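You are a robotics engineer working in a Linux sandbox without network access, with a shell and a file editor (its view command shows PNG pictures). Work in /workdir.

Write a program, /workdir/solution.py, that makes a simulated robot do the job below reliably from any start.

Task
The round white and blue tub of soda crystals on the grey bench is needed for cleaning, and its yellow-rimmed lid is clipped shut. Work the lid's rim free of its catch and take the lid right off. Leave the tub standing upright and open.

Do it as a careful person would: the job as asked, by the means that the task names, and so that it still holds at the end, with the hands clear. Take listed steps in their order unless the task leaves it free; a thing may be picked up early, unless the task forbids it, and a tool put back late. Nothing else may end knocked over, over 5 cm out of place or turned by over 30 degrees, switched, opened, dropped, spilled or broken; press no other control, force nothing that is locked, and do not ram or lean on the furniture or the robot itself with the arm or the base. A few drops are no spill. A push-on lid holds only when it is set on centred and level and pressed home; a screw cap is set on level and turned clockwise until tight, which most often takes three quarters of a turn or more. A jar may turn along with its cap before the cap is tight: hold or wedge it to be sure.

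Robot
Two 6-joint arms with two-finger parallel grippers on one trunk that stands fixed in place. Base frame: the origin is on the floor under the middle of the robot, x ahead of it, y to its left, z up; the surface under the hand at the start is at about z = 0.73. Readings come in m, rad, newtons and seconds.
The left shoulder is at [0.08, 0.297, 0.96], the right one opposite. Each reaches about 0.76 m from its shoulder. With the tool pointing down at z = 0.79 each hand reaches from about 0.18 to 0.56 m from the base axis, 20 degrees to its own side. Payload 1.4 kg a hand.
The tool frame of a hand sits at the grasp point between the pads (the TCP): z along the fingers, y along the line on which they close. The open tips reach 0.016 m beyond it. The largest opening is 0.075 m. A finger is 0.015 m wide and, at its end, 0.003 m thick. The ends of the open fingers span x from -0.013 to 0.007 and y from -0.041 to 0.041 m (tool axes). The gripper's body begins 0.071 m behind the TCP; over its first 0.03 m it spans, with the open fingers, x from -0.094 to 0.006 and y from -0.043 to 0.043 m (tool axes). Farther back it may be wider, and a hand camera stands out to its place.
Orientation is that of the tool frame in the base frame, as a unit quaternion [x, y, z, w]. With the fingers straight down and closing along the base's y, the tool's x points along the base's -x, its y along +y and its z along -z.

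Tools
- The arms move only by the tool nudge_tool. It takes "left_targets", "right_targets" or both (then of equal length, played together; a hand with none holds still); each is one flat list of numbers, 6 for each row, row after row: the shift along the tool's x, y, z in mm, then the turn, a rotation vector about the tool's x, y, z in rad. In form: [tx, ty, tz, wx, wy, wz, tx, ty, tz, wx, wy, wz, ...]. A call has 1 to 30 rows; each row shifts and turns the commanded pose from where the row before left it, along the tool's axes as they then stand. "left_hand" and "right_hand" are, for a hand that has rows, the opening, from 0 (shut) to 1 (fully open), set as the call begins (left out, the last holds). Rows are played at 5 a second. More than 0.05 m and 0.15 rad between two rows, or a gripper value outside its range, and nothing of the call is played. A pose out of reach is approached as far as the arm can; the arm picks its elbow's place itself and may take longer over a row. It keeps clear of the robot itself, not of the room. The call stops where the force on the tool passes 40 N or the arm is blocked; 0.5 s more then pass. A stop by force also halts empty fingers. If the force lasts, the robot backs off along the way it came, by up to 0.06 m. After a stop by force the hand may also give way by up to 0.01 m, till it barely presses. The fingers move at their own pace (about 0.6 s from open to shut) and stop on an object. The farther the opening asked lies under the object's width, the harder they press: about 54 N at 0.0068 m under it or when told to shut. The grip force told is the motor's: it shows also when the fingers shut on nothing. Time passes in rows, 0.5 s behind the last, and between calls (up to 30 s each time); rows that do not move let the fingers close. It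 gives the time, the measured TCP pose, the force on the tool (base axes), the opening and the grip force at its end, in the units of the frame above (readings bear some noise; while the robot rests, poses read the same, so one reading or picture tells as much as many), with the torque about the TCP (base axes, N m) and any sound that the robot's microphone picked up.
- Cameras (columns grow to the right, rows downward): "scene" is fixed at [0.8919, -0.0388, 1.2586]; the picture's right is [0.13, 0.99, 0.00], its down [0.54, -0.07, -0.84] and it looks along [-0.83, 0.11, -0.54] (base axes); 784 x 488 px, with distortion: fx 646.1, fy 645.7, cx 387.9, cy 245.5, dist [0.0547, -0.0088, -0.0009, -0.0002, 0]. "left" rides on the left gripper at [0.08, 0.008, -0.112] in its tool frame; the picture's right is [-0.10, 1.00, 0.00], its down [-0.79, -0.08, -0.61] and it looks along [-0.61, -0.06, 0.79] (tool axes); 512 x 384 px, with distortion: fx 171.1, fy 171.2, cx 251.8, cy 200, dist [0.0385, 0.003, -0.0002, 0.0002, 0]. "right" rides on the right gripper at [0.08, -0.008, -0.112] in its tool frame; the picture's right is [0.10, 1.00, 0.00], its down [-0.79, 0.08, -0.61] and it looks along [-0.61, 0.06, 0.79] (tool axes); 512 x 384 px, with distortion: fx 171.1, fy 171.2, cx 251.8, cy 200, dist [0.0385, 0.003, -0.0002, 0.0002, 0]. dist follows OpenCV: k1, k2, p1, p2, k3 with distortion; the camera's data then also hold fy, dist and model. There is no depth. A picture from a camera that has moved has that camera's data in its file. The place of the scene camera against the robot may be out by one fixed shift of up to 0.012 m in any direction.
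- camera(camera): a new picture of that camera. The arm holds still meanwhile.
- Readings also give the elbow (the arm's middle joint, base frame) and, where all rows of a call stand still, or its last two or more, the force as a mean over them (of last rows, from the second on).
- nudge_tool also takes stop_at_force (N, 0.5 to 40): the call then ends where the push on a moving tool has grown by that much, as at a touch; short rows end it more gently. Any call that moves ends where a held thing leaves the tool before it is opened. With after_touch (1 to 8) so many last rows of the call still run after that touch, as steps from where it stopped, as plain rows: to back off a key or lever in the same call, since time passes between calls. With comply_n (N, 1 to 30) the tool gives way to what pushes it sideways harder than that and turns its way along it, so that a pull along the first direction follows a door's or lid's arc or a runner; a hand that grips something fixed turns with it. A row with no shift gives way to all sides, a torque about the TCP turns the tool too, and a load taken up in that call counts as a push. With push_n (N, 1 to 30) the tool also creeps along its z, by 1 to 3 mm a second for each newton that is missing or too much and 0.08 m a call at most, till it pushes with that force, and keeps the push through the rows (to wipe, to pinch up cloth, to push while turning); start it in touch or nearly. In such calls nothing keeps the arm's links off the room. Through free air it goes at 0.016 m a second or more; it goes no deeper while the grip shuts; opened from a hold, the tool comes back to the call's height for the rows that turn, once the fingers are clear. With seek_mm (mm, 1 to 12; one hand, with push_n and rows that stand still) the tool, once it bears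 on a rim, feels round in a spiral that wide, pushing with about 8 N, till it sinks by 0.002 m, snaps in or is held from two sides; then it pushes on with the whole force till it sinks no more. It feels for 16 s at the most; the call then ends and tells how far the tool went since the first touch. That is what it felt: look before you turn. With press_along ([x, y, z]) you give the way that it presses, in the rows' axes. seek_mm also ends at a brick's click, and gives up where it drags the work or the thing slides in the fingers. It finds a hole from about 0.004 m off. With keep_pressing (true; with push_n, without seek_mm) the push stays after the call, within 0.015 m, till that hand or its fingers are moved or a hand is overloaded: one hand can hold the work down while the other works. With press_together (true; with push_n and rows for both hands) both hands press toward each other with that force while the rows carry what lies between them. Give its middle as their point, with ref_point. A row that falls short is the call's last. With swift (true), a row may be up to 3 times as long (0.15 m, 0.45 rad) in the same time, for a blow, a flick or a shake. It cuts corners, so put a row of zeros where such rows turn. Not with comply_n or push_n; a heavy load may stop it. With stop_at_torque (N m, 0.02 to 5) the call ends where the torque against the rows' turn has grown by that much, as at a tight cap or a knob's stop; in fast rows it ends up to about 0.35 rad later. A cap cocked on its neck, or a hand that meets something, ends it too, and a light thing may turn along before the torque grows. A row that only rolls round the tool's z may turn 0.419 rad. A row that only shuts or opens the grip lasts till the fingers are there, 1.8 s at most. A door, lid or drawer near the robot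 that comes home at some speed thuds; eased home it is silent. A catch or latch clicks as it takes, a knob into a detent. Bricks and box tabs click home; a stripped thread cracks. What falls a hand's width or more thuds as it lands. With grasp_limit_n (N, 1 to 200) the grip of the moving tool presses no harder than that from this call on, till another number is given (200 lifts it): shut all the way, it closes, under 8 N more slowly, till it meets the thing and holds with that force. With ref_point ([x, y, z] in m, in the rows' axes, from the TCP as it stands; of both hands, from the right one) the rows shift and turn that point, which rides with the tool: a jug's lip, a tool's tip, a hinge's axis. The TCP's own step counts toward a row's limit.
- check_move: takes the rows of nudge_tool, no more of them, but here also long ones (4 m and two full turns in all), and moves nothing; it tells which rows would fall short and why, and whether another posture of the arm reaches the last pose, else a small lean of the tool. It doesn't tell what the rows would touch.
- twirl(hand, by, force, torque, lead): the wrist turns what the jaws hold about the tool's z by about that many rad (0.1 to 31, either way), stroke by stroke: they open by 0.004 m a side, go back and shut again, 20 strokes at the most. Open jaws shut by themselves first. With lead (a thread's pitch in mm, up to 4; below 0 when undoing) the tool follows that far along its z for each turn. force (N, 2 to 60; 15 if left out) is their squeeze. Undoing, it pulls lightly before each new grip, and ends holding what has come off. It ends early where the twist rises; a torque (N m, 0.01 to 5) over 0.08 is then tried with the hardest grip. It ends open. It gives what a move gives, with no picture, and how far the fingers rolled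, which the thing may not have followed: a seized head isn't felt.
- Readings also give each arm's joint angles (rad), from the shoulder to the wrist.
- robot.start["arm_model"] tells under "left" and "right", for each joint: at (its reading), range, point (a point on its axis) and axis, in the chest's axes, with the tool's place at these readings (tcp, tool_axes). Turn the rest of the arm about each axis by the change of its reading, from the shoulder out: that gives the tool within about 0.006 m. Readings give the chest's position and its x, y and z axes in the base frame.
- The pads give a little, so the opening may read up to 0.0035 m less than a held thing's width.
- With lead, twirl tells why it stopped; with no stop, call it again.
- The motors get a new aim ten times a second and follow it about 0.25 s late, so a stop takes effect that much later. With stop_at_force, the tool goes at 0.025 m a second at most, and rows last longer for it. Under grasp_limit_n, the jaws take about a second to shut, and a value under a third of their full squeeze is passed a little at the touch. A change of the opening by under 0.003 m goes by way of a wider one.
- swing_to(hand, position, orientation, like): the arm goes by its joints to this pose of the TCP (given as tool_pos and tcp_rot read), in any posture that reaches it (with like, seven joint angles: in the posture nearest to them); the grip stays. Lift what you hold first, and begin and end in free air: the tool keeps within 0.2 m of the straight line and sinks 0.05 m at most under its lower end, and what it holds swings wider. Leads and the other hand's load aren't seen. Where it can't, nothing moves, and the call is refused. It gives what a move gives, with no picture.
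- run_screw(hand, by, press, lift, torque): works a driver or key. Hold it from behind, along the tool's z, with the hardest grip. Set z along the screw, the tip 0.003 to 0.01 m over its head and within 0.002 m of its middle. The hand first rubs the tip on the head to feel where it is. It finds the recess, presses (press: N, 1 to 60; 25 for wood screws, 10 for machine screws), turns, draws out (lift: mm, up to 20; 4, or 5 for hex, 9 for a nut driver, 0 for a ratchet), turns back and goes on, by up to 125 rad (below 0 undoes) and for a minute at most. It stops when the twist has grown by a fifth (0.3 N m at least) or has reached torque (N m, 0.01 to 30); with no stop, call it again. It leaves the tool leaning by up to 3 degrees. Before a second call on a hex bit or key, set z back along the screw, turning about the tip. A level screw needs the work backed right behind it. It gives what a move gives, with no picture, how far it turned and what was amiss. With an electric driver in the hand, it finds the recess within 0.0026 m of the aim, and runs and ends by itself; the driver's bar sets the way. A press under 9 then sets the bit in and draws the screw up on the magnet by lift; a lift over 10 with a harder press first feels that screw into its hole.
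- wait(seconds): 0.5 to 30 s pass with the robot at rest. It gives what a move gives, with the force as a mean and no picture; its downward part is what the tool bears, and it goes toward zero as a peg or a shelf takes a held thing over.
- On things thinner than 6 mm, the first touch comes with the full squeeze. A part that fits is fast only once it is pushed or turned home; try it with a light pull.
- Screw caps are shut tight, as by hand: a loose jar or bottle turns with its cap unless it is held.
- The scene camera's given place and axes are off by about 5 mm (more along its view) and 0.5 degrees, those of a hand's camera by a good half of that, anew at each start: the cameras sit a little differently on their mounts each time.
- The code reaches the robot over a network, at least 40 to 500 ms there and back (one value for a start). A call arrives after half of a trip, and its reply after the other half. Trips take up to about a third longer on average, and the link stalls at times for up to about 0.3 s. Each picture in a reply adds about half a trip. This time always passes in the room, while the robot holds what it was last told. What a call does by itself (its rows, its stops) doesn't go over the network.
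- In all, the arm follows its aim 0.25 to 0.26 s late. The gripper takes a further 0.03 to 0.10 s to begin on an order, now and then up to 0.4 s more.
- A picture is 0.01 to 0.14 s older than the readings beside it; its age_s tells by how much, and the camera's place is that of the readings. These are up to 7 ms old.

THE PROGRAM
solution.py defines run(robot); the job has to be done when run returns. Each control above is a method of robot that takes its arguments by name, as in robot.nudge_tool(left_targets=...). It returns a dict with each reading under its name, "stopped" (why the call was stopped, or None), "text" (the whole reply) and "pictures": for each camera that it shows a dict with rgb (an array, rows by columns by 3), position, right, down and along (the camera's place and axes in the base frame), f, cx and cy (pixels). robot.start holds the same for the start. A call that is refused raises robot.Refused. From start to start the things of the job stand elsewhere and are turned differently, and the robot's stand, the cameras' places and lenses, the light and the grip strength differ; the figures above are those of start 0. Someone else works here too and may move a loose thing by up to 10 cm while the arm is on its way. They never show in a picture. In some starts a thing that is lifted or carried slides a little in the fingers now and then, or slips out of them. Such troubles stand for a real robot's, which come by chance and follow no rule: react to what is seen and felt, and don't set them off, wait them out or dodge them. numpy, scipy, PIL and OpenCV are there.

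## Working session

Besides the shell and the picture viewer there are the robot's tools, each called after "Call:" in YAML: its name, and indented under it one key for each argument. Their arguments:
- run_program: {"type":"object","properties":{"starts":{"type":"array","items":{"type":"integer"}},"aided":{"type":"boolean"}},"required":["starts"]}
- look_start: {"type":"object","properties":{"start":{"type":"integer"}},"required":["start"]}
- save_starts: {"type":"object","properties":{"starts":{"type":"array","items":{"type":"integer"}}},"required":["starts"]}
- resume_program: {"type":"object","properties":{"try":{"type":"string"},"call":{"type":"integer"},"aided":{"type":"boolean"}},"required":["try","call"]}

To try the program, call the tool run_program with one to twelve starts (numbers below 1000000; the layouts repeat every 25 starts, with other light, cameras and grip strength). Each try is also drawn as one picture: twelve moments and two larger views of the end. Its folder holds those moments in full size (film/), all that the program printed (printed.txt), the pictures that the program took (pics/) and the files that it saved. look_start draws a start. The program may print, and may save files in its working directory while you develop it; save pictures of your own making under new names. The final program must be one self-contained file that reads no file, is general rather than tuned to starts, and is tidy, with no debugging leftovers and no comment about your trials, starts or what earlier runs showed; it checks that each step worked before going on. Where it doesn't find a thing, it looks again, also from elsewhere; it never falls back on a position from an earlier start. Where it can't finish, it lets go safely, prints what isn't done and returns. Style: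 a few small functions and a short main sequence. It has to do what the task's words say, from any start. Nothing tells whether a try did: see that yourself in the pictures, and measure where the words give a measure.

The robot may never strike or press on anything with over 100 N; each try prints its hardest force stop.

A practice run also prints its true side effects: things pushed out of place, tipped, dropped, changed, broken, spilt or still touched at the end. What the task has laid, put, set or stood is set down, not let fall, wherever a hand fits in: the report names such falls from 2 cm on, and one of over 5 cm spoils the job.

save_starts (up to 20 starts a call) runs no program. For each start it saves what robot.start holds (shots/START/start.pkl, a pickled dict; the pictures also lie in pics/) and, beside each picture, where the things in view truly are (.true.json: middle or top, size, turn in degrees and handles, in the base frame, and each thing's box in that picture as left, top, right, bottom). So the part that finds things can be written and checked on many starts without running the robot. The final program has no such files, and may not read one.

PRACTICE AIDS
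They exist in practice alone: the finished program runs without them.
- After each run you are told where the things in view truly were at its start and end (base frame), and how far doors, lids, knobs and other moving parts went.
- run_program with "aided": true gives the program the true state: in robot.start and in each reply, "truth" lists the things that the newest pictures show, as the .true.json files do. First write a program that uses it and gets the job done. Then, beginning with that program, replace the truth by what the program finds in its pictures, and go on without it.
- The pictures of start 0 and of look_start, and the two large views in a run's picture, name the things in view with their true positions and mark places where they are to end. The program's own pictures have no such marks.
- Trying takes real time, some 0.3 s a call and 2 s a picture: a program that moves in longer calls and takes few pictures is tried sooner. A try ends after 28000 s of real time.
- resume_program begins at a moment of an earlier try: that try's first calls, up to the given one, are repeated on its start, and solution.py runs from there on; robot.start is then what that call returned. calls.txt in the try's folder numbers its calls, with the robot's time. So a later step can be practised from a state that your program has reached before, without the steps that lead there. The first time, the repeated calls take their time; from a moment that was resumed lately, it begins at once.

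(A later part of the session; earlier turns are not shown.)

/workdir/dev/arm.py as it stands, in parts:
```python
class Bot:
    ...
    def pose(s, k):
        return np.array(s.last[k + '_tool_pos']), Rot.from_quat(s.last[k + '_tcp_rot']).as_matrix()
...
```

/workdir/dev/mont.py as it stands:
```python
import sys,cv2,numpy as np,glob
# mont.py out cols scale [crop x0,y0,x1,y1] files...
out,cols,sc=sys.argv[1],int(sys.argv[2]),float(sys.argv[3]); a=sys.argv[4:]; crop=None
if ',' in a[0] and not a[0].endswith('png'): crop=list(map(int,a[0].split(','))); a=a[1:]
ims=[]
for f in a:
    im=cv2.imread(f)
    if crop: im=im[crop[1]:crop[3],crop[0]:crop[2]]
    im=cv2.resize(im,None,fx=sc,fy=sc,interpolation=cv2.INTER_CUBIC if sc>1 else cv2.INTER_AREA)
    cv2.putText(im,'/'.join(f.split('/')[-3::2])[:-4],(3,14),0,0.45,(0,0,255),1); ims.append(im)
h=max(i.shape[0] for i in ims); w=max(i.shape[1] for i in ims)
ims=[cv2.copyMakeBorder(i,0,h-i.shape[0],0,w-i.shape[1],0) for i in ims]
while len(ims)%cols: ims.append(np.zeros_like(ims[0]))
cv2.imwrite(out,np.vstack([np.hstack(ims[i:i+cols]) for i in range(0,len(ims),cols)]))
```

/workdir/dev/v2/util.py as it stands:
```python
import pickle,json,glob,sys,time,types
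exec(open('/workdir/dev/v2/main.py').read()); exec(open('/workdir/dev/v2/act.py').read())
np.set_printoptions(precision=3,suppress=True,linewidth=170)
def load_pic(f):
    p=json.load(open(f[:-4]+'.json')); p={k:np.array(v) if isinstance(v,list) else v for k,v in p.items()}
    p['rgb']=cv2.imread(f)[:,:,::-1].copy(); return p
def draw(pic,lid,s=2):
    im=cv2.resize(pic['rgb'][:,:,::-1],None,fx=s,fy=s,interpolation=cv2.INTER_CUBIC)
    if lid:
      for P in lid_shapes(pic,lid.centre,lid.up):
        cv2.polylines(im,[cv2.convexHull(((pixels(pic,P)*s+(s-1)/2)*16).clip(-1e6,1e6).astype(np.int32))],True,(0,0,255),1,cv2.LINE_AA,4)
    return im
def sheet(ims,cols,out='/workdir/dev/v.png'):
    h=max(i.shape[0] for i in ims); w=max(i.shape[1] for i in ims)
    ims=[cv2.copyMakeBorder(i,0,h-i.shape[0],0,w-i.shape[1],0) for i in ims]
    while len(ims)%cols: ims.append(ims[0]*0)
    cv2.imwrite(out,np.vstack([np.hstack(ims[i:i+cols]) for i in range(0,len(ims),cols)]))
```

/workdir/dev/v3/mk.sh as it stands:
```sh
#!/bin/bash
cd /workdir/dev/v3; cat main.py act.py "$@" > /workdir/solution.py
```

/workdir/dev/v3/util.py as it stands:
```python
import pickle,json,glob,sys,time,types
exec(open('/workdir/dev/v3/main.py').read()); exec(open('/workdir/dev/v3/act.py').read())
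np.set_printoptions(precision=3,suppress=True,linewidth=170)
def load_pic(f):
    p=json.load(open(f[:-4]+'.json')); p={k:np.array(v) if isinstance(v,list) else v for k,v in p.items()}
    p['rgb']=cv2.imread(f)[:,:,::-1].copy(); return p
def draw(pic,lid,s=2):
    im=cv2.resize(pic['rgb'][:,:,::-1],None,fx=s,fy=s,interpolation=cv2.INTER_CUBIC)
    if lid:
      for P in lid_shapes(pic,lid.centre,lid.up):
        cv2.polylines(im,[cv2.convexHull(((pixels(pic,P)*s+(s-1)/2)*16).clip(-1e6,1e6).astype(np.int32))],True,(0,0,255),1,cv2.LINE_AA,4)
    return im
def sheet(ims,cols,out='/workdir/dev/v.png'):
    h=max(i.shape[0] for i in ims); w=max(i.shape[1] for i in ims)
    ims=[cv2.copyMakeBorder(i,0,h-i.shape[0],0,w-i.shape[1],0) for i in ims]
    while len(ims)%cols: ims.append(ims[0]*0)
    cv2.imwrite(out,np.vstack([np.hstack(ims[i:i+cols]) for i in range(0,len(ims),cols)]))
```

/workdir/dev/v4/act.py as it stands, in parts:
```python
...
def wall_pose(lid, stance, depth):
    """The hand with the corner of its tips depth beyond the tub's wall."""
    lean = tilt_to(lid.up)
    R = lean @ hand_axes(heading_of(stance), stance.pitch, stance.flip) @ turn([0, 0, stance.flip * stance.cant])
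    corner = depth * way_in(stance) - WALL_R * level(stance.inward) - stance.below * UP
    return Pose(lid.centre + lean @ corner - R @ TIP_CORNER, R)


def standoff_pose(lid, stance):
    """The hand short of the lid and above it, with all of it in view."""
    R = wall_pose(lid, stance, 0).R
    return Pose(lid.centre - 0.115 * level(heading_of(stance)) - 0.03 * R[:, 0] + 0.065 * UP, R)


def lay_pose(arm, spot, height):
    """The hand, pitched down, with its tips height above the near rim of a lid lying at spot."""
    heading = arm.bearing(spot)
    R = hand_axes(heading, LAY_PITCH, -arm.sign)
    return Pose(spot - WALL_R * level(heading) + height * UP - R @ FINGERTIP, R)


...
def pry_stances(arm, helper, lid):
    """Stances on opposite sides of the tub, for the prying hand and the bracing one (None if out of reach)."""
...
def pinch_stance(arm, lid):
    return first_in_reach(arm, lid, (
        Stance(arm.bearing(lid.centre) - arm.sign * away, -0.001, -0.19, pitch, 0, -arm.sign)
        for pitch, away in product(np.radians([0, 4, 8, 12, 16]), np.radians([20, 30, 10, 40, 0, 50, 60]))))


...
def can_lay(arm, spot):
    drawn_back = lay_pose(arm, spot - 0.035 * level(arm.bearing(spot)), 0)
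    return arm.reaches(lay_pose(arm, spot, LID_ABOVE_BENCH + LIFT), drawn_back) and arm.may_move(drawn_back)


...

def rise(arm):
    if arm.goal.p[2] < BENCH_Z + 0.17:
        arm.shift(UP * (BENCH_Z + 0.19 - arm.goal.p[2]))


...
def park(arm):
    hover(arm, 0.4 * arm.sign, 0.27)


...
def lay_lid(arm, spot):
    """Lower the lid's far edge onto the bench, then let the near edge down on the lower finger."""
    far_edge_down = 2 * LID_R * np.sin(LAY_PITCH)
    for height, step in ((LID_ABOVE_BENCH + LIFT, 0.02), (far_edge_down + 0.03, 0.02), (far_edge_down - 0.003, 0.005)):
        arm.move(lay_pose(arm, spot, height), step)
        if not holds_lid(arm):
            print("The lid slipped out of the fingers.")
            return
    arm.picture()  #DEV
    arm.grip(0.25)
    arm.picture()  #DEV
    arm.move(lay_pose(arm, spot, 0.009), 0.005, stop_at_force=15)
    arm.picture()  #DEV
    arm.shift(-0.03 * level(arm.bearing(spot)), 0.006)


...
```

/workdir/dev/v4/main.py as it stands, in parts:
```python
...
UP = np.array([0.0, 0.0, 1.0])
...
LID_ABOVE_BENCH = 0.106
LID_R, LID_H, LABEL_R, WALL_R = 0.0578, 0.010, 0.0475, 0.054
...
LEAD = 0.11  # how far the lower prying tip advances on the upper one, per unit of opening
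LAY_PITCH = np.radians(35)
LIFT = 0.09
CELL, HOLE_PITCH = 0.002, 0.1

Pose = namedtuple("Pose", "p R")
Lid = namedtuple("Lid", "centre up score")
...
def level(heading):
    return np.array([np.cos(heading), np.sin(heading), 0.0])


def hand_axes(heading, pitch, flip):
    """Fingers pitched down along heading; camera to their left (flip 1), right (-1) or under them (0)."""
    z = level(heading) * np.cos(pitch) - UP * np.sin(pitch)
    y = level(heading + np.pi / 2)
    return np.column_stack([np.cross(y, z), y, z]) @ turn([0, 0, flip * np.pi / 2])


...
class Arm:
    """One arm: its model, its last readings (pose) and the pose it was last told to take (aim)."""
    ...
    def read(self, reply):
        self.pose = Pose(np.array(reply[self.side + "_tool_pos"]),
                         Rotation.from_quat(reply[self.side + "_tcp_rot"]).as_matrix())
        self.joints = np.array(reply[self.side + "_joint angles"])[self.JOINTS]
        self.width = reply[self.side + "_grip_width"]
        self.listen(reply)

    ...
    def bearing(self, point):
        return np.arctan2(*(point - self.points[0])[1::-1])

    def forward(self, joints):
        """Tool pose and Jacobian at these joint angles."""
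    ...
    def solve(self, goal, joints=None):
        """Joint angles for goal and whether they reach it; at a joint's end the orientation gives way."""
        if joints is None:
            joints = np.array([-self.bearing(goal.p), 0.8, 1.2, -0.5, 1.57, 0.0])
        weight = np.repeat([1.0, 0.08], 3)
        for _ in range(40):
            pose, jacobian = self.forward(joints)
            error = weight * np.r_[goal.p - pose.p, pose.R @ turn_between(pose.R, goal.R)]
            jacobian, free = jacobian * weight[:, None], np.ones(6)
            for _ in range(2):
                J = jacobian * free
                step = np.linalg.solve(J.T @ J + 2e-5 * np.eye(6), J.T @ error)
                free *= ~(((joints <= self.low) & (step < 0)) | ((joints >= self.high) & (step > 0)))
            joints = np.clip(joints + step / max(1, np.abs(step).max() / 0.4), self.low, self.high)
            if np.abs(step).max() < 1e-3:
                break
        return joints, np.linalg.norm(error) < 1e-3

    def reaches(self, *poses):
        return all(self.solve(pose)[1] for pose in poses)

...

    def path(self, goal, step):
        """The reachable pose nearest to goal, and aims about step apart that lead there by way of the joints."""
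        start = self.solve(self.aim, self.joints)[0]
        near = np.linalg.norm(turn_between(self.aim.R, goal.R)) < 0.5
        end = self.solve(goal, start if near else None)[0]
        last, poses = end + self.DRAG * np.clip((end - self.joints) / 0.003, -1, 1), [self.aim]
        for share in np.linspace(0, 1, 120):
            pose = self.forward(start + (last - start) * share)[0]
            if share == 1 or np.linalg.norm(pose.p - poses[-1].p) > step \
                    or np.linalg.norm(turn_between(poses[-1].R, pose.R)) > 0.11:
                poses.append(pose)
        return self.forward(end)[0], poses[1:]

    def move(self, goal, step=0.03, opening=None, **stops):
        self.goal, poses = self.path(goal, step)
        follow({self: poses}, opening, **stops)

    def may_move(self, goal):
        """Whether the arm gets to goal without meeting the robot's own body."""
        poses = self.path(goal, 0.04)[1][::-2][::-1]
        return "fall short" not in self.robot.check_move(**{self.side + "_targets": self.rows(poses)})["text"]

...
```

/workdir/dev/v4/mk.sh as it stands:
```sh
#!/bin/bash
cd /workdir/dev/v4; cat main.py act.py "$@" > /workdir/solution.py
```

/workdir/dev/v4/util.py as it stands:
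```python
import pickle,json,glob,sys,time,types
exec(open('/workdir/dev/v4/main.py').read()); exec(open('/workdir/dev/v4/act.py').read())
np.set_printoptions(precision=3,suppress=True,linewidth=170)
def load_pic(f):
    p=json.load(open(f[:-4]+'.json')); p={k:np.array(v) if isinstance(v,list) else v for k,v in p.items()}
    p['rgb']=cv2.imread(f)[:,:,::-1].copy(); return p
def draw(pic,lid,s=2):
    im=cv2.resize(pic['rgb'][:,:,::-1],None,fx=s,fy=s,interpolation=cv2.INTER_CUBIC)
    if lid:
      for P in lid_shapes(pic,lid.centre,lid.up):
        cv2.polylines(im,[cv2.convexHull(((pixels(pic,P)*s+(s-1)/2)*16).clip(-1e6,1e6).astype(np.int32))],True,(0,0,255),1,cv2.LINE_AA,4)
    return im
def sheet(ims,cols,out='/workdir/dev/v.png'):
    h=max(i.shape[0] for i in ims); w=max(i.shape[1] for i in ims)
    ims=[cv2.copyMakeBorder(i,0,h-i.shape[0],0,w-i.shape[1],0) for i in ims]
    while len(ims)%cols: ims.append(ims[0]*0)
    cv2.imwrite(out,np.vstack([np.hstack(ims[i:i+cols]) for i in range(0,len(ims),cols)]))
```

```bash
cd /workdir; ls -d runs/*start4 runs/*start11 runs/*start21 runs/*start19 2>/dev/null; cat dev/v4/ts.py; cat > dev/v4/x4.py <<'E'

def run(robot):
    sounds = []
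    last = {}
    class R:
        start = robot.start
        def __getattr__(s, n):
            def call(**k):
                last['r'] = getattr(robot, n)(**k); return last['r']
            return call
    left, right = [Arm(R(), side, sounds) for side in ("left", "right")]
    park(right)
    def go(q1, q2):
        q3 = np.interp(q2, [0.0, 0.3, 0.6, 0.9, 1.3], [1.65, 1.5, 1.3, 1.1, 0.7])
        left.move(left.forward(np.array([q1, q2, q3, 0.2, 1.57, 0]))[0])
        m = re.findall(r'[^\n]*leant[^\n]*', last['r']['text'])
        return m
    for q2 in (0.15, 0.3, 0.45, 0.6, 0.75, 0.85, 0.95, 1.05, 1.15):
        go(0.65, left.joints[1]); go(0.65, q2)
        for q1 in np.arange(0.5, -0.36, -0.03):
            m = go(q1, q2)
            if m: break
        print(q2, 'cmd', round(q1, 2), left.joints[:3], left.pose.p, m)
    go(0.65, left.joints[1])
E
dev/v4/mk.sh log.py x4.py
```

```text
runs/021_start4
runs/022_start4
runs/024_start19
runs/024_start21
runs/025_start21
runs/026_start21
runs/027_start21
runs/028_start21
exec(open('util.py').read())
XY=[(.454,.066),(.615,.047),(.667,-.081),(.578,-.129),(.611,.055),(.576,-.045),(.643,.011),(.552,-.095),(.642,.013),(.588,.024),(.624,.184),(.556,-.004),(.702,.1),(.643,.126),(.635,.003),(.523,.088),(.496,.03),(.569,.019),(.581,-.021),(.555,.12),(.692,.061),(.611,.083),(.404,.008),(.553,.067),(.658,-.146)]
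f=lambda x: x and '/'.join(f'{np.degrees(v):.0f}' for v in (x.inward,x.slant,x.pitch,x.cant))
for s,xy in enumerate(XY):
    S=pickle.load(open(f'../../shots/{s}/start.pkl','rb')); rb=types.SimpleNamespace(start=S); A,B=Arm(rb,'left',[]),Arm(rb,'right',[]); lid=Lid(np.r_[xy,.843],UP,1)
    t=time.time(); a,b=pry_stances(A,B,lid); print(s,f(a),f(b),f(pinch_stance(A,lid)),f'{time.time()-t:.1f}s',end=' | ' if s%2==0 else '\n')
```

Call:
run_program:
  starts: [4,16]
  aided: true

```text
start 4: the program ran to its end; ended at 203 s after 201 calls; force stops 0; side effects: none; picture: runs/034_start4/film.png
truly, at the start (base frame, m): soda crystals tub middle [0.611, 0.055, 0.784], turned 127.0 degrees; aluminium blank middle [0.452, -0.314, 0.771], turned -135.0 degrees; light switch middle [0.405, -0.483, 0.782], turned to 60.0 degrees (shut 0.0, open 60.0); aluminium blank middle [0.512, -0.254, 0.771], turned -135.0 degrees; blank rack middle [0.5, -0.302, 0.741], turned -135.0 degrees; vice switch middle [0.356, -0.533, 0.782], turned to 0.0 degrees (shut 0.0, open 60.0); aluminium blank middle [0.548, -0.29, 0.771], turned -135.0 degrees; main switch middle [0.455, -0.537, 0.795], turned to 90.0 degrees (shut 0.0, open 90.0); program switch middle [0.303, -0.586, 0.782], turned to 0.0 degrees (shut 0.0, open 60.0); lid middle [0.611, 0.055, 0.836], turned 127.0 degrees; table button middle [0.253, -0.637, 0.775], slid to -0.0 (shut 0.0, open 0.004)
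truly, at the end (base frame, m): soda crystals tub middle [0.611, 0.055, 0.784], turned 127.0 degrees; milled heart middle [0.669, -0.134, 0.743], turned -138.0 degrees; parts tray middle [0.67, -0.132, 0.739], turned -134.0 degrees; milled heart middle [0.716, -0.087, 0.743], turned -131.0 degrees; lid middle [0.611, 0.055, 0.836], turned 127.0 degrees; aluminium blank middle [0.512, -0.254, 0.771], turned -135.0 degrees; aluminium blank middle [0.548, -0.29, 0.771], turned -135.0 degrees; blank rack middle [0.5, -0.302, 0.741], turned -135.0 degrees; light switch middle [0.405, -0.483, 0.782], turned to 60.0 degrees (shut 0.0, open 60.0); aluminium blank middle [0.452, -0.314, 0.771], turned -135.0 degrees; vice switch middle [0.356, -0.533, 0.782], turned to 0.0 degrees (shut 0.0, open 60.0); main switch middle [0.455, -0.537, 0.795], turned to 90.0 degrees (shut 0.0, open 90.0); program switch middle [0.303, -0.586, 0.782], turned to 0.0 degrees (shut 0.0, open 60.0); chip brush middle [0.846, 0.073, 0.738], turned -131.0 degrees; table button middle [0.253, -0.637, 0.775], slid to -0.0 (shut 0.0, open 0.004); reset button middle [0.221, -0.669, 0.775], slid to -0.0 (shut 0.0, open 0.004)
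truly, parts that move: light switch turns from 0 (shut) to 60 (open) degrees: 60 at the start, 60 to 60 on the way, 60 at the end; vice switch turns from 0 (shut) to 60 (open) degrees: 0 at the start, 0 to 0 on the way, 0 at the end; main switch turns from 0 (shut) to 90 (open) degrees: 90 at the start, 90 to 90 on the way, 90 at the end; program switch turns from 0 (shut) to 60 (open) degrees: 0 at the start, 0 to 0 on the way, 0 at the end; table button slides from 0 (shut) to 4 (open) mm: -0 at the start, -0 to -0 on the way, -0 at the end; reset button slides from 0 (shut) to 4 (open) mm: -0 at the start, -0 to -0 on the way, -0 at the end
0.15 cmd -0.34 [-0.34   0.152  1.573] [0.552 0.473 1.119] []
0.3 cmd 0.14 [0.155 0.304 1.497] [0.604 0.214 1.073] ['the left upper arm leant on something, up to 11 N']
0.45 cmd 0.14 [0.152 0.452 1.4  ] [0.633 0.213 1.037] ['the left upper arm leant on something, up to 11 N']
0.6 cmd 0.11 [0.127 0.606 1.293] [0.661 0.223 0.995] ['the left upper arm leant on something, up to 15 N']
0.75 cmd 0.05 [0.054 0.752 1.201] [0.686 0.267 0.948] ['the left upper arm leant on something, up to 6 N']
0.85 cmd -0.1 [-0.098  0.852  1.134] [0.695 0.362 0.915] ['the left upper arm leant on something, up to 5 N']
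0.95 cmd -0.16 [-0.157  0.953  1.049] [0.703 0.402 0.888] ['the left forearm leant on something, up to 5 N']
1.05 cmd -0.22 [-0.195  1.051  0.958] [0.711 0.429 0.864] ['the left forearm leant on something, up to 7 N']
1.15 cmd -0.28 [-0.255  1.15   0.85 ] [0.714 0.47  0.842] ['the left forearm leant on something, up to 11 N']

start 16: the program ran to its end; ended at 276 s after 260 calls; force stops 0; side effects: soda tub was pushed out of place; soda tub was dropped, not set down; picture: runs/034_start16/film.png
truly, at the start (base frame, m): soda crystals tub middle [0.496, 0.03, 0.784], turned -169.0 degrees; aluminium blank middle [0.495, -0.297, 0.771], turned -135.0 degrees; light switch middle [0.37, -0.448, 0.782], turned to 60.0 degrees (shut 0.0, open 60.0); lid middle [0.496, 0.03, 0.836], turned -169.0 degrees; aluminium blank middle [0.555, -0.237, 0.771], turned -135.0 degrees; blank rack middle [0.542, -0.285, 0.741], turned -135.0 degrees; main switch middle [0.42, -0.502, 0.795], turned to 90.0 degrees (shut 0.0, open 90.0); aluminium blank middle [0.59, -0.273, 0.771], turned -135.0 degrees; vice switch middle [0.32, -0.497, 0.782], turned to 0.0 degrees (shut 0.0, open 60.0); parts tray middle [0.712, -0.115, 0.739], turned -134.0 degrees
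truly, at the end (base frame, m): soda crystals tub middle [0.58, 0.246, 0.054], turned 133.0 degrees; milled heart middle [0.711, -0.117, 0.743], turned -138.0 degrees; parts tray middle [0.712, -0.115, 0.739], turned -134.0 degrees; aluminium blank middle [0.555, -0.237, 0.771], turned -135.0 degrees; milled heart middle [0.758, -0.07, 0.743], turned -131.0 degrees; aluminium blank middle [0.59, -0.273, 0.771], turned -135.0 degrees; blank rack middle [0.542, -0.285, 0.741], turned -135.0 degrees; aluminium blank middle [0.495, -0.297, 0.771], turned -135.0 degrees; light switch middle [0.37, -0.448, 0.782], turned to 60.0 degrees (shut 0.0, open 60.0); vice switch middle [0.32, -0.497, 0.782], turned to 0.0 degrees (shut 0.0, open 60.0); main switch middle [0.42, -0.502, 0.795], turned to 90.0 degrees (shut 0.0, open 90.0); program switch middle [0.267, -0.55, 0.782], turned to 0.0 degrees (shut 0.0, open 60.0); table button middle [0.217, -0.602, 0.775], slid to -0.0 (shut 0.0, open 0.004); reset button middle [0.186, -0.634, 0.775], slid to -0.0 (shut 0.0, open 0.004); chip brush middle [0.889, 0.09, 0.738], turned -131.0 degrees; stop button middle [0.154, -0.666, 0.775], slid to -0.0 (shut 0.0, open 0.004)
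truly, parts that move: light switch turns from 0 (shut) to 60 (open) degrees: 60 at the start, 60 to 60 on the way, 60 at the end; main switch turns from 0 (shut) to 90 (open) degrees: 90 at the start, 90 to 90 on the way, 90 at the end; vice switch turns from 0 (shut) to 60 (open) degrees: 0 at the start, 0 to 0 on the way, 0 at the end; program switch turns from 0 (shut) to 60 (open) degrees: 0 at the start, 0 to 0 on the way, 0 at the end; table button slides from 0 (shut) to 4 (open) mm: -0 at the start, -0 to -0 on the way, -0 at the end; reset button slides from 0 (shut) to 4 (open) mm: -0 at the start, -0 to -0 on the way, -0 at the end; stop button slides from 0 (shut) to 4 (open) mm: -0 at the start, -0 to -0 on the way, -0 at the end
0.15 cmd -0.13 [-0.129  0.148  1.578] [0.576 0.367 1.118] ['the left upper arm leant on something, up to 5 N']
0.3 cmd -0.13 [-0.129  0.297  1.506] [0.605 0.371 1.074] ['the left upper arm leant on something, up to 7 N']
0.45 cmd -0.16 [-0.147  0.45   1.403] [0.634 0.384 1.038] ['the left upper arm leant on something, up to 13 N']
0.6 cmd -0.31 [-0.297  0.599  1.304] [0.64  0.477 0.996] ['the left upper arm leant on something, up to 14 N']
0.75 cmd -0.34 [-0.333  0.749  1.203] [0.653 0.505 0.951] ['the left forearm leant on something, up to 7 N']
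0.85 cmd -0.34 [-0.342  0.85   1.133] [0.662 0.513 0.918] []
0.95 cmd -0.34 [-0.34   0.949  1.056] [0.673 0.517 0.888] []
1.05 cmd -0.34 [-0.342  1.051  0.946] [0.687 0.522 0.867] []
1.15 cmd -0.34 [-0.34   1.15   0.857] [0.697 0.525 0.841] []
```

```bash
cd /workdir/dev/v4; cat > tq.py <<'E'
exec(open('util.py').read())
XY=[(.454,.066),(.615,.047),(.667,-.081),(.578,-.129),(.611,.055),(.576,-.045),(.643,.011),(.552,-.095),(.642,.013),(.588,.024),(.624,.184),(.556,-.004),(.702,.1),(.643,.126),(.635,.003),(.523,.088),(.496,.03),(.569,.019),(.581,-.021),(.555,.12),(.692,.061),(.611,.083),(.404,.008),(.553,.067),(.658,-.146)]
B=lambda q2: np.interp(q2,[.45,.6,.75,.85,.95,1.05,1.15,1.4],[.17,.145,.06,-.09,-.15,-.18,-.24,-.4])
f=lambda x: x and '/'.join(f'{np.degrees(v):.0f}' for v in (x.inward,x.slant,x.pitch,x.cant))
for s,xy in enumerate(XY):
    S=pickle.load(open(f'../../shots/{s}/start.pkl','rb')); rb=types.SimpleNamespace(start=S); A,R=Arm(rb,'left',[]),Arm(rb,'right',[]); lid=Lid(np.r_[xy,.836],UP,1)
    a,b=pry_stances(A,R,lid); p=pinch_stance(A,lid)
    def g(pose):
        q=A.solve(pose)[0]; return f'({q[0]:5.2f},{q[1]:4.2f}:{q[0]-B(q[1]):5.2f})'
    w=wall_pose(lid,p,0)
    print(f'{s:2d}',f(a),f(b),g(standoff_pose(lid,a)),g(wall_pose(lid,a,-.03)),'pinch',f(p),g(standoff_pose(lid,p)),g(Pose(w.p+LIFT*UP,w.R)))
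E
python3 tq.py
```

```text
 0 -95/25/3/23 85/25/30/0 (-0.15,0.82:-0.10) (-0.10,1.11: 0.12) pinch -61/-11/4/0 (-0.15,0.70:-0.24) (-0.01,0.59:-0.15)
 1 -85/25/0/15 95/25/30/0 (-0.06,1.08: 0.14) (-0.02,1.34: 0.34) pinch -44/-11/0/0 (-0.05,0.98: 0.11) ( 0.08,0.90: 0.20)
 2 -85/35/0/11 95/40/30/0 ( 0.24,1.11: 0.46) ( 0.24,1.42: 0.64) pinch -52/-11/0/0 ( 0.18,1.25: 0.48) ( 0.28,1.20: 0.55)
 3 -85/25/0/15 95/25/30/0 ( 0.33,1.05: 0.51) ( 0.35,1.32: 0.70) pinch -60/-11/0/0 ( 0.27,1.12: 0.49) ( 0.39,1.05: 0.57)
 4 -85/25/0/15 95/25/30/0 (-0.07,1.07: 0.12) (-0.04,1.33: 0.32) pinch -44/-11/0/0 (-0.06,0.96: 0.09) ( 0.06,0.88: 0.17)
 5 -85/25/0/15 95/25/30/0 ( 0.15,1.01: 0.32) ( 0.17,1.28: 0.50) pinch -54/-11/0/0 ( 0.13,1.00: 0.29) ( 0.25,0.92: 0.38)
 6 -85/25/0/15 95/40/30/0 ( 0.02,1.15: 0.26) ( 0.05,1.42: 0.45) pinch -46/-11/0/0 ( 0.02,1.06: 0.21) ( 0.14,0.99: 0.30)
 7 -85/25/0/15 95/25/30/0 ( 0.27,0.98: 0.43) ( 0.29,1.26: 0.60) pinch -59/-11/0/0 ( 0.22,1.02: 0.39) ( 0.34,0.94: 0.49)
 8 -85/25/0/15 95/40/30/0 ( 0.02,1.15: 0.25) ( 0.04,1.41: 0.44) pinch -46/-11/0/0 ( 0.02,1.06: 0.21) ( 0.14,0.99: 0.30)
 9 -85/25/0/15 95/25/30/0 (-0.01,1.02: 0.16) ( 0.02,1.29: 0.35) pinch -48/-11/0/0 (-0.01,0.95: 0.14) ( 0.12,0.87: 0.22)
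10 -85/25/0/15 95/55/30/0 (-0.32,1.17:-0.07) (-0.29,1.42: 0.11) pinch -32/-11/0/0 (-0.31,0.91:-0.18) (-0.17,0.83:-0.12)
11 -85/25/0/15 95/25/30/0 ( 0.06,0.97: 0.21) ( 0.09,1.24: 0.39) pinch -52/-11/0/0 ( 0.05,0.93: 0.18) ( 0.18,0.84: 0.25)
12 -85/35/0/11 95/70/25/0 (-0.12,1.18: 0.14) (-0.10,1.50: 0.30) pinch -37/-11/0/0 (-0.12,1.12: 0.10) (-0.01,1.05: 0.18)
13 -85/25/0/15 95/55/30/0 (-0.21,1.18: 0.05) (-0.17,1.44: 0.23) pinch -37/-11/0/0 (-0.18,0.97:-0.03) (-0.06,0.89: 0.06)
14 -85/25/0/15 95/40/30/0 ( 0.04,1.13: 0.26) ( 0.06,1.39: 0.46) pinch -47/-11/0/0 ( 0.04,1.05: 0.22) ( 0.15,0.98: 0.31)
15 -95/25/0/15 85/25/30/0 (-0.18,1.01:-0.01) (-0.13,1.26: 0.18) pinch -65/-11/0/0 (-0.17,1.01:-0.00) (-0.06,0.87: 0.04)
16 -95/25/0/15 85/25/30/0 (-0.05,0.95: 0.10) (-0.00,1.22: 0.28) pinch -62/-11/0/0 (-0.05,0.91: 0.08) ( 0.08,0.79: 0.08)
17 -85/25/0/15 95/25/30/0 ( 0.00,0.99: 0.16) ( 0.04,1.26: 0.34) pinch -49/-11/0/0 ( 0.00,0.92: 0.14) ( 0.13,0.84: 0.20)
18 -85/25/0/15 95/25/30/0 ( 0.09,1.01: 0.26) ( 0.12,1.28: 0.45) pinch -52/-11/0/0 ( 0.08,0.98: 0.24) ( 0.21,0.90: 0.33)
19 -85/25/0/15 95/25/30/0 (-0.23,0.98:-0.07) (-0.19,1.25: 0.11) pinch -50/-11/0/0 (-0.24,0.93:-0.10) (-0.11,0.81:-0.07)
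20 -85/35/0/11 95/55/30/0 (-0.05,1.14: 0.19) (-0.03,1.45: 0.37) pinch -41/-11/0/0 (-0.05,1.13: 0.17) ( 0.06,1.06: 0.24)
21 -85/25/0/15 95/25/30/0 (-0.13,1.08: 0.07) (-0.10,1.34: 0.26) pinch -42/-11/0/0 (-0.12,0.94: 0.03) ( 0.01,0.86: 0.11)
22 -105/25/3/23 75/25/30/0 ( 0.00,0.81: 0.04) ( 0.06,1.10: 0.27) pinch -70/-11/4/0 ( 0.01,0.68:-0.09) ( 0.15,0.58: 0.00)
23 -85/25/0/15 95/25/30/0 (-0.11,0.96: 0.04) (-0.07,1.23: 0.22) pinch -55/-11/0/0 (-0.12,0.96: 0.03) ( 0.00,0.85: 0.09)
24 -85/35/0/11 95/40/30/0 ( 0.37,1.14: 0.61) ( 0.37,1.46: 0.77) pinch -47/-11/0/0 ( 0.32,1.19: 0.59) ( 0.42,1.19: 0.68)
```

```bash
cd /workdir; sed -n '48,90p' runs/032_start207/log.txt | cut -c1-260; for r in 032_start207 032_start205 031_start100; do ls runs/$r/*.jpg | tail -7; done
```

```text
31 t=61.8 l 4 rows [510.3  -2.6 838. ] F [-0.2, 1.3, 3.1] w 0.0339 q [ 0.3   1.17  1.74 -1.31  0.66  1.64]
32 camera left tub [0.552, -0.095, 0.784] y-51 t0 lid [0.552, -0.095, 0.837] y-53 t0
  geo gap 33.6 below -2.3 slant 12 lead -0.02 pitch 1.2 score 0.97
33 t=65.1 l 5 rows [524.5 -23.1 833.9] F [-5.9, 2.8, 5.4] w 0.0339 q [ 0.33  1.24  1.61 -1.29  0.7   1.66]
34 camera left tub [0.552, -0.095, 0.784] y-51 t0 lid [0.552, -0.095, 0.837] y-53 t0
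  geo gap 9.6 below 2.0 slant 11 lead -0.00 pitch 0.0 score 0.98
  close_in -> Lid([558.  -94.2 835.9] [0.073 0.035] 0.98)
35 t=68.3 l 4 rows [532.3 -33.7 834.7] F [-4.2, 3.4, 2.1] w 0.0339 q [ 0.34  1.26  1.55 -1.24  0.71  1.66]
36 t=70.2 l 3 rows [532.6 -34.7 834.1] F [-2.9, 2.3, 3.0] w 0.0084 q [ 0.35  1.26  1.55 -1.24  0.71  1.66]
37 t=73.6 l 12 rows [532.3 -36.6 924.2] F [4.5, -2.0, -4.6] w 0.0084 q [ 0.35  0.98  1.66 -1.08  0.71  1.66]
  take_lid -> Lid([558.  -94.2 835.9] [0.073 0.035] 0.98)
38 t=76.8 l 11 rows [ 356.8 -103.8  934.6] F [1.3, -0.8, -1.9] w 0.0084 q [ 0.82  0.3   2.1  -0.22  1.48  1.5 ]
39 t=79.0 l 6 rows [ 356.1 -103.5  831.8] F [-0.7, 1.4, 2.9] w 0.0084 q [ 0.82  0.58  2.2  -0.59  1.48  1.51]
40 t=81.2 l 6 rows [ 355.5 -103.2  797.7] F [-2.0, 2.0, 2.2] w 0.0084 q [ 0.82  0.7   2.2  -0.7   1.48  1.51]
41 camera left tub [0.554, -0.1, 0.784] y-53 t0 lid [0.39, -0.153, 0.764] y-37 t30
42 t=83.5 l 3 rows [ 355.8 -103.3  798. ] F [-2.5, 1.7, 1.5] w 0.0182 q [ 0.82  0.7   2.2  -0.7   1.48  1.51]
43 camera left tub [0.554, -0.1, 0.784] y-53 t0 lid [0.389, -0.15, 0.735] y-39 t0
44 t=87.6 l 11 rows [ 359.4 -108.8  756.2] F [-1.6, 1.5, 4.7] w 0.0182 q [ 0.82  0.89  2.15 -0.89  1.48  1.51]
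45 camera left tub [0.554, -0.1, 0.784] y-53 t0 lid [0.392, -0.153, 0.735] y-39 t0
46 t=90.2 l 5 rows [343.5 -85.2 756.6] F [1.4, -2.7, -2.7] w 0.0182 q [ 0.81  0.85  2.28 -0.98  1.47  1.5 ]
  lay_lid -> None
47 t=92.3 l 6 rows [339.6 -80.6 921.2] F [2.7, -2.9, -2.4] w 0.0182 q [ 0.81  0.23  2.25 -0.3   1.47  1.5 ]
48 t=96.3 l 15 rows [ 344.2  -83.3 1002. ] F [-3.3, 3.2, -2.2] w 0.0 q [0.93 0.89 0.44 1.52 1.57 0.  ]
49 camera left tub [0.554, -0.1, 0.784] y-53 t0 lid [0.376, -0.135, 0.735] y-40 t0
  find_lid -> Lid([ 368.5 -121.4  740.5] [0.001 0.   ] 0.97)
  lid_lies_on_bench -> True
50 t=99.2 l 5 rows [ 435.4    5.3 1000.5] F [-4.7, 4.0, -4.2] w 0.0 q [0.67 0.89 0.44 1.51 1.57 0.  ]
51 camera left tub [0.554, -0.1, 0.784] y-53 t0 lid [0.376, -0.135, 0.735] y-40 t0
  tub_stands_open -> True
runs/032_start207/c032.jpg
runs/032_start207/c034.jpg
runs/032_start207/c041.jpg
runs/032_start207/c043.jpg
runs/032_start207/c045.jpg
runs/032_start207/c049.jpg
runs/032_start207/c051.jpg
runs/032_start205/c032.jpg
runs/032_start205/c034.jpg
runs/032_start205/c041.jpg
runs/032_start205/c043.jpg
runs/032_start205/c045.jpg
runs/032_start205/c049.jpg
runs/032_start205/c051.jpg
runs/031_start100/c063.jpg
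runs/031_start100/c065.jpg
runs/031_start100/c067.jpg
runs/031_start100/c069.jpg
runs/031_start100/c071.jpg
runs/031_start100/c073.jpg
runs/031_start100/c076.jpg
```

```bash
cd /workdir; for r in runs/028* runs/029* runs/03[0-2]*; do echo $r $(grep -E "camera (left|right)" $r/log.txt | grep -E "lid \[[^]]*, 0\.7[3-9]" | head -3 | sed -E 's/.*lid \[[^]]*, ([0-9.]+)\] y-?[0-9]+ (t[0-9]+).*/\1 \2/'); done; python3 dev/mont.py /tmp/m.png 3 1.6 120,20,400,260 runs/032_start207/c04[135].jpg runs/032_start205/c04[135].jpg
```

```text
runs/028_start21 0.79 t34 0.765 t32 0.763 t30
runs/029_start12 0.786 t32 0.763 t30 0.761 t28
runs/029_start22 0.792 t34 0.772 t34 0.767 t35
runs/029_start24 0.764 t30 0.762 t28 0.737 t2
runs/029_start3 0.794 t37 0.767 t34 0.763 t30
runs/030_start22
runs/031_start100 0.777 t35 0.764 t30 0.735 t0
runs/031_start108 0.766 t30 0.763 t29 0.74 t5
runs/031_start110 0.785 t33 0.764 t30 0.762 t28
runs/031_start116 0.772 t39 0.766 t33 0.764 t30
runs/031_start118 0.764 t31 0.762 t29 0.738 t3
runs/031_start122 0.791 t33 0.764 t31 0.76 t26
runs/032_start100 0.766 t33 0.761 t27 0.735 t0
runs/032_start116 0.767 t35 0.766 t33 0.737 t2
runs/032_start205 0.766 t34 0.765 t32 0.737 t2
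runs/032_start207 0.764 t30 0.735 t0 0.735 t0grep: runs/030_start22/log.txt: No such file or directory
```

View /tmp/m.png

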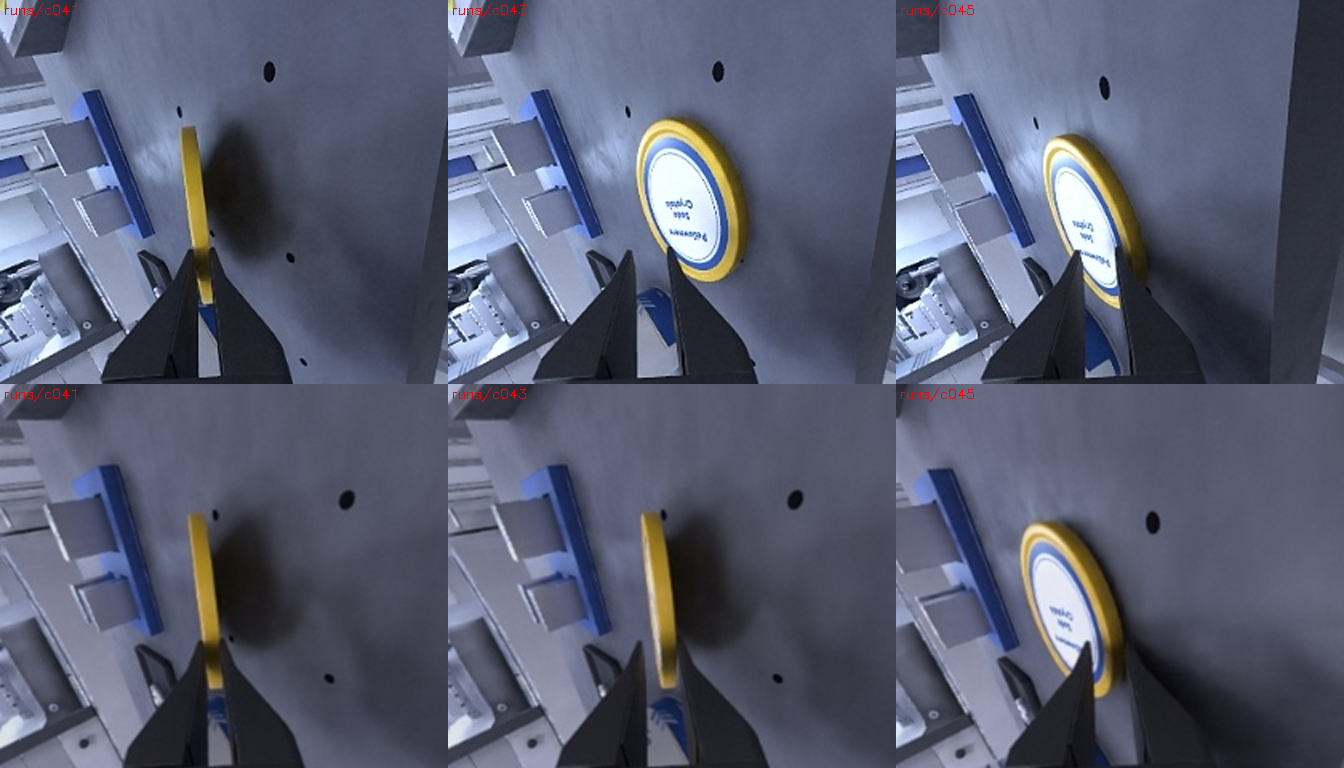

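```bash
cd /workdir/dev/v4; cat > /tmp/a.py <<'E'
exec(open('/workdir/dev/v4/util.py').read())
S=pickle.load(open('/workdir/shots/4/start.pkl','rb')); rb=types.SimpleNamespace(start=S); A,R=Arm(rb,'left',[]),Arm(rb,'right',[])
print(R.axes[0],A.axes[0])
for p in (14,17,20,24,28,35):
    LAY_PITCH=np.radians(p); out=[]
    for r in np.arange(.34,.76,.03):
        spot=np.r_[A.points[0][:2]+r*level(-.7)[:2],.73]
        h=2*LID_R*np.sin(LAY_PITCH) if p<35 else 0
        q,ok=A.solve(lay_pose(A,spot,h)); ok2=A.reaches(lay_pose(A,spot,.19))
        out.append(f'{r:.2f}:{int(ok)}{int(ok2)}')
    print(p,*out)
E
python3 /tmp/a.py; grep -h choose_spot ../../runs/0{28,29,31,32}*/log.txt
```

```text
[0. 0. 1.] [ 0.  0. -1.]
14 0.34:00 0.37:00 0.40:00 0.43:01 0.46:01 0.49:01 0.52:01 0.55:01 0.58:11 0.61:11 0.64:11 0.67:11 0.70:11 0.73:11
17 0.34:00 0.37:00 0.40:01 0.43:01 0.46:01 0.49:01 0.52:01 0.55:11 0.58:11 0.61:11 0.64:11 0.67:11 0.70:11 0.73:11
20 0.34:00 0.37:00 0.40:01 0.43:01 0.46:01 0.49:01 0.52:11 0.55:11 0.58:11 0.61:11 0.64:11 0.67:11 0.70:11 0.73:11
24 0.34:00 0.37:01 0.40:01 0.43:01 0.46:01 0.49:11 0.52:11 0.55:11 0.58:11 0.61:11 0.64:11 0.67:11 0.70:11 0.73:11
28 0.34:01 0.37:01 0.40:01 0.43:11 0.46:11 0.49:11 0.52:11 0.55:11 0.58:11 0.61:11 0.64:11 0.67:11 0.70:11 0.73:11
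35 0.34:01 0.37:01 0.40:01 0.43:11 0.46:11 0.49:11 0.52:11 0.55:11 0.58:11 0.61:11 0.64:11 0.67:11 0.70:11 0.73:11
  choose_spot -> [505. -43. 730.]
  choose_spot -> [508.6 -49.2 730. ]
  choose_spot -> [597.6 -37.6 730. ]
  choose_spot -> [ 340.3 -156.9  730. ]
  choose_spot -> [620.4  10.8 730. ]
  choose_spot -> [501.9  16.5 730. ]
  choose_spot -> [ 386.8 -140.8  730. ]
  choose_spot -> [695.4 175.2 730. ]
  choose_spot -> [570.1  16.5 730. ]
  choose_spot -> [ 401.7 -144.4  730. ]
  choose_spot -> [438.  -82.7 730. ]
  choose_spot -> [ 365.7 -267.4  730. ]
  choose_spot -> [ 374.5 -140.   730. ]
  choose_spot -> [ 413.9 -164.2  730. ]
  choose_spot -> [ 438.2 -159.9  730. ]
  choose_spot -> [ 399.4 -156.7  730. ]
```

```bash
cd /workdir/dev/v4; python3 - <<'E'
import re
m=open('main.py').read(); a=open('act.py').read()
def sub(s,old,new):
    assert s.count(old)==1,(old,s.count(old)); return s.replace(old,new)
m=sub(m,'''LAY_PITCH = np.radians(35)
LIFT = 0.09
''','''CARRY_PITCH, LEAVE_PITCH = np.radians([20, 35])
FAR_EDGE_DOWN = 2 * LID_R * np.sin(CARRY_PITCH)  # how far the carried lid reaches under the tips
LIFT = 0.08
''')
m=sub(m,'np.array([-self.bearing(goal.p), 0.8','np.array([-self.sign * self.bearing(goal.p), 0.8')
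m=sub(m,'''    def path(self, goal, step):''','''    def outermost(self, lean):
        """The shoulder's least inward swing at this lean of the upper arm: a drawer juts out on the left."""
        return 0.25 - 0.7 * max(0, lean - 0.6) if self.side == "left" else -np.pi

    def path(self, goal, step):''')
m=sub(m,'''        for share in np.linspace(0, 1, 120):
            pose = self.forward(start + (last - start) * share)[0]
''','''        beyond = [max(0, self.outermost(joints[1]) - joints[0]) for joints in (start, last)]
        for share in np.linspace(0, 1, 120):
            joints = start + (last - start) * share
            joints[0] = max(joints[0], self.outermost(joints[1]) - np.interp(share, [0, 1], beyond))
            pose = self.forward(joints)[0]
''')
a=sub(a,'''def lay_pose(arm, spot, height):''','''def lay_pose(arm, spot, height, pitch=CARRY_PITCH):''')
a=sub(a,'hand_axes(heading, LAY_PITCH, -arm.sign)','hand_axes(heading, pitch, -arm.sign)')
a=sub(a,'''    drawn_back = lay_pose(arm, spot - 0.035 * level(arm.bearing(spot)), 0)
    return arm.reaches(lay_pose(arm, spot, LID_ABOVE_BENCH + LIFT), drawn_back) and arm.may_move(drawn_back)
''','''    carrying = [lay_pose(arm, spot, height) for height in (LID_ABOVE_BENCH + LIFT, FAR_EDGE_DOWN)]
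    drawn_back = lay_pose(arm, spot - 0.035 * level(arm.bearing(spot)), 0, LEAVE_PITCH)
    return arm.reaches(*carrying, drawn_back) and arm.may_move(carrying[1]) and arm.may_move(drawn_back)
''')
a=sub(a,'''    far_edge_down = 2 * LID_R * np.sin(LAY_PITCH)
    for height, step in ((LID_ABOVE_BENCH + LIFT, 0.02), (far_edge_down + 0.03, 0.02), (far_edge_down - 0.003, 0.005)):''','''    for height, step in ((LID_ABOVE_BENCH + LIFT, 0.02), (FAR_EDGE_DOWN + 0.03, 0.02), (FAR_EDGE_DOWN - 0.003, 0.005)):''')
a=sub(a,'lay_pose(arm, spot, 0.009), 0.005','lay_pose(arm, spot, 0.009, LEAVE_PITCH), 0.005')
a=sub(a,'''    rise(arm)
    place = np.r_''','''    rise(arm)
    heading = min(heading, -arm.outermost(0))
    place = np.r_''')
open('main.py','w').write(m); open('act.py','w').write(a)
E
python3 tq.py | cut -c1-60 | head -30; ./mk.sh log.py; cat ../sum.py
```

```text
 0 -95/25/3/23 85/25/30/0 (-0.15,0.82:-0.10) (-0.10,1.11: 0.
 1 -85/25/0/15 95/25/30/0 (-0.06,1.08: 0.14) (-0.02,1.34: 0.
 2 -85/35/0/11 95/40/30/0 ( 0.24,1.11: 0.46) ( 0.24,1.42: 0.
 3 -85/25/0/15 95/25/30/0 ( 0.33,1.05: 0.51) ( 0.35,1.32: 0.
 4 -85/25/0/15 95/25/30/0 (-0.07,1.07: 0.12) (-0.04,1.33: 0.
 5 -85/25/0/15 95/25/30/0 ( 0.15,1.01: 0.32) ( 0.17,1.28: 0.
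 6 -85/25/0/15 95/40/30/0 ( 0.02,1.15: 0.26) ( 0.05,1.42: 0.
 7 -85/25/0/15 95/25/30/0 ( 0.27,0.98: 0.43) ( 0.29,1.26: 0.
 8 -85/25/0/15 95/40/30/0 ( 0.02,1.15: 0.25) ( 0.04,1.41: 0.
 9 -85/25/0/15 95/25/30/0 (-0.01,1.02: 0.16) ( 0.02,1.29: 0.
10 -85/25/0/15 95/55/30/0 (-0.32,1.17:-0.07) (-0.29,1.42: 0.
11 -85/25/0/15 95/25/30/0 ( 0.06,0.97: 0.21) ( 0.09,1.24: 0.
12 -85/35/0/11 95/70/25/0 (-0.12,1.18: 0.14) (-0.10,1.50: 0.
13 -85/25/0/15 95/55/30/0 (-0.21,1.18: 0.05) (-0.17,1.44: 0.
14 -85/25/0/15 95/40/30/0 ( 0.04,1.13: 0.26) ( 0.06,1.39: 0.
15 -95/25/0/15 85/25/30/0 (-0.18,1.01:-0.01) (-0.13,1.26: 0.
16 -95/25/0/15 85/25/30/0 (-0.05,0.95: 0.10) (-0.00,1.22: 0.
17 -85/25/0/15 95/25/30/0 ( 0.00,0.99: 0.16) ( 0.04,1.26: 0.
18 -85/25/0/15 95/25/30/0 ( 0.09,1.01: 0.26) ( 0.12,1.28: 0.
19 -85/25/0/15 95/25/30/0 (-0.23,0.98:-0.07) (-0.19,1.25: 0.
20 -85/35/0/11 95/55/30/0 (-0.05,1.14: 0.19) (-0.03,1.45: 0.
21 -85/25/0/15 95/25/30/0 (-0.13,1.08: 0.07) (-0.10,1.34: 0.
22 -105/25/3/23 75/25/30/0 ( 0.00,0.81: 0.04) ( 0.06,1.10: 0
23 -85/25/0/15 95/25/30/0 (-0.11,0.96: 0.04) (-0.07,1.23: 0.
24 -85/35/0/11 95/40/30/0 ( 0.37,1.14: 0.61) ( 0.37,1.46: 0.
import sys,re,glob
for r in sorted(glob.glob(f'/workdir/runs/{sys.argv[1]}_*')):
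    print('==',r.split('/')[-1]); out=[]
    for l in open(r+'/log.txt'):
        l=l.strip()
        if l.startswith('geo'):
            v=l.split(); out.append(f'g{v[2]}/b{v[4]}/s{v[-1][1:]}')
        elif re.match(r'\d+ camera',l):
            m=re.search(r'lid \[(.*?)\] y\S+ t(\d+)',l)
            if m and (abs(float(m.group(1).split(',')[2])-.8365)>.001 or m.group(2)!='0'): out.append(f"[{l.split()[0]}:z{m.group(1).split(',')[2].strip()} t{m.group(2)}]")
        elif re.match(r'\d+ t=',l):
            n=re.sub(r'RF \[.*?\]','',l.split(' q [')[1].split(']',1)[1]).strip()
            if n: out.append(f'<{l.split()[0]}:{n[:110]}>')
        elif l.startswith('find_lid'): out.append('F'+('-' if 'None' in l else l[-4:-1]))
        elif l.startswith('close_in'): out.append('|' if 'Lid' in l else 'LOST|')
        elif l.startswith(('take_lid','lid_lies_on','choose_spot','locate','tub_stands')): out.append(re.sub(r'\s+',' ',l.replace(' -> ','=')).split('] [')[0]+';')
        elif l.startswith('pry_st'): out.append('\n PRY')
        elif l.startswith('pinch_st'): out.append('\n PINCH')
    print(' '.join(out))
```

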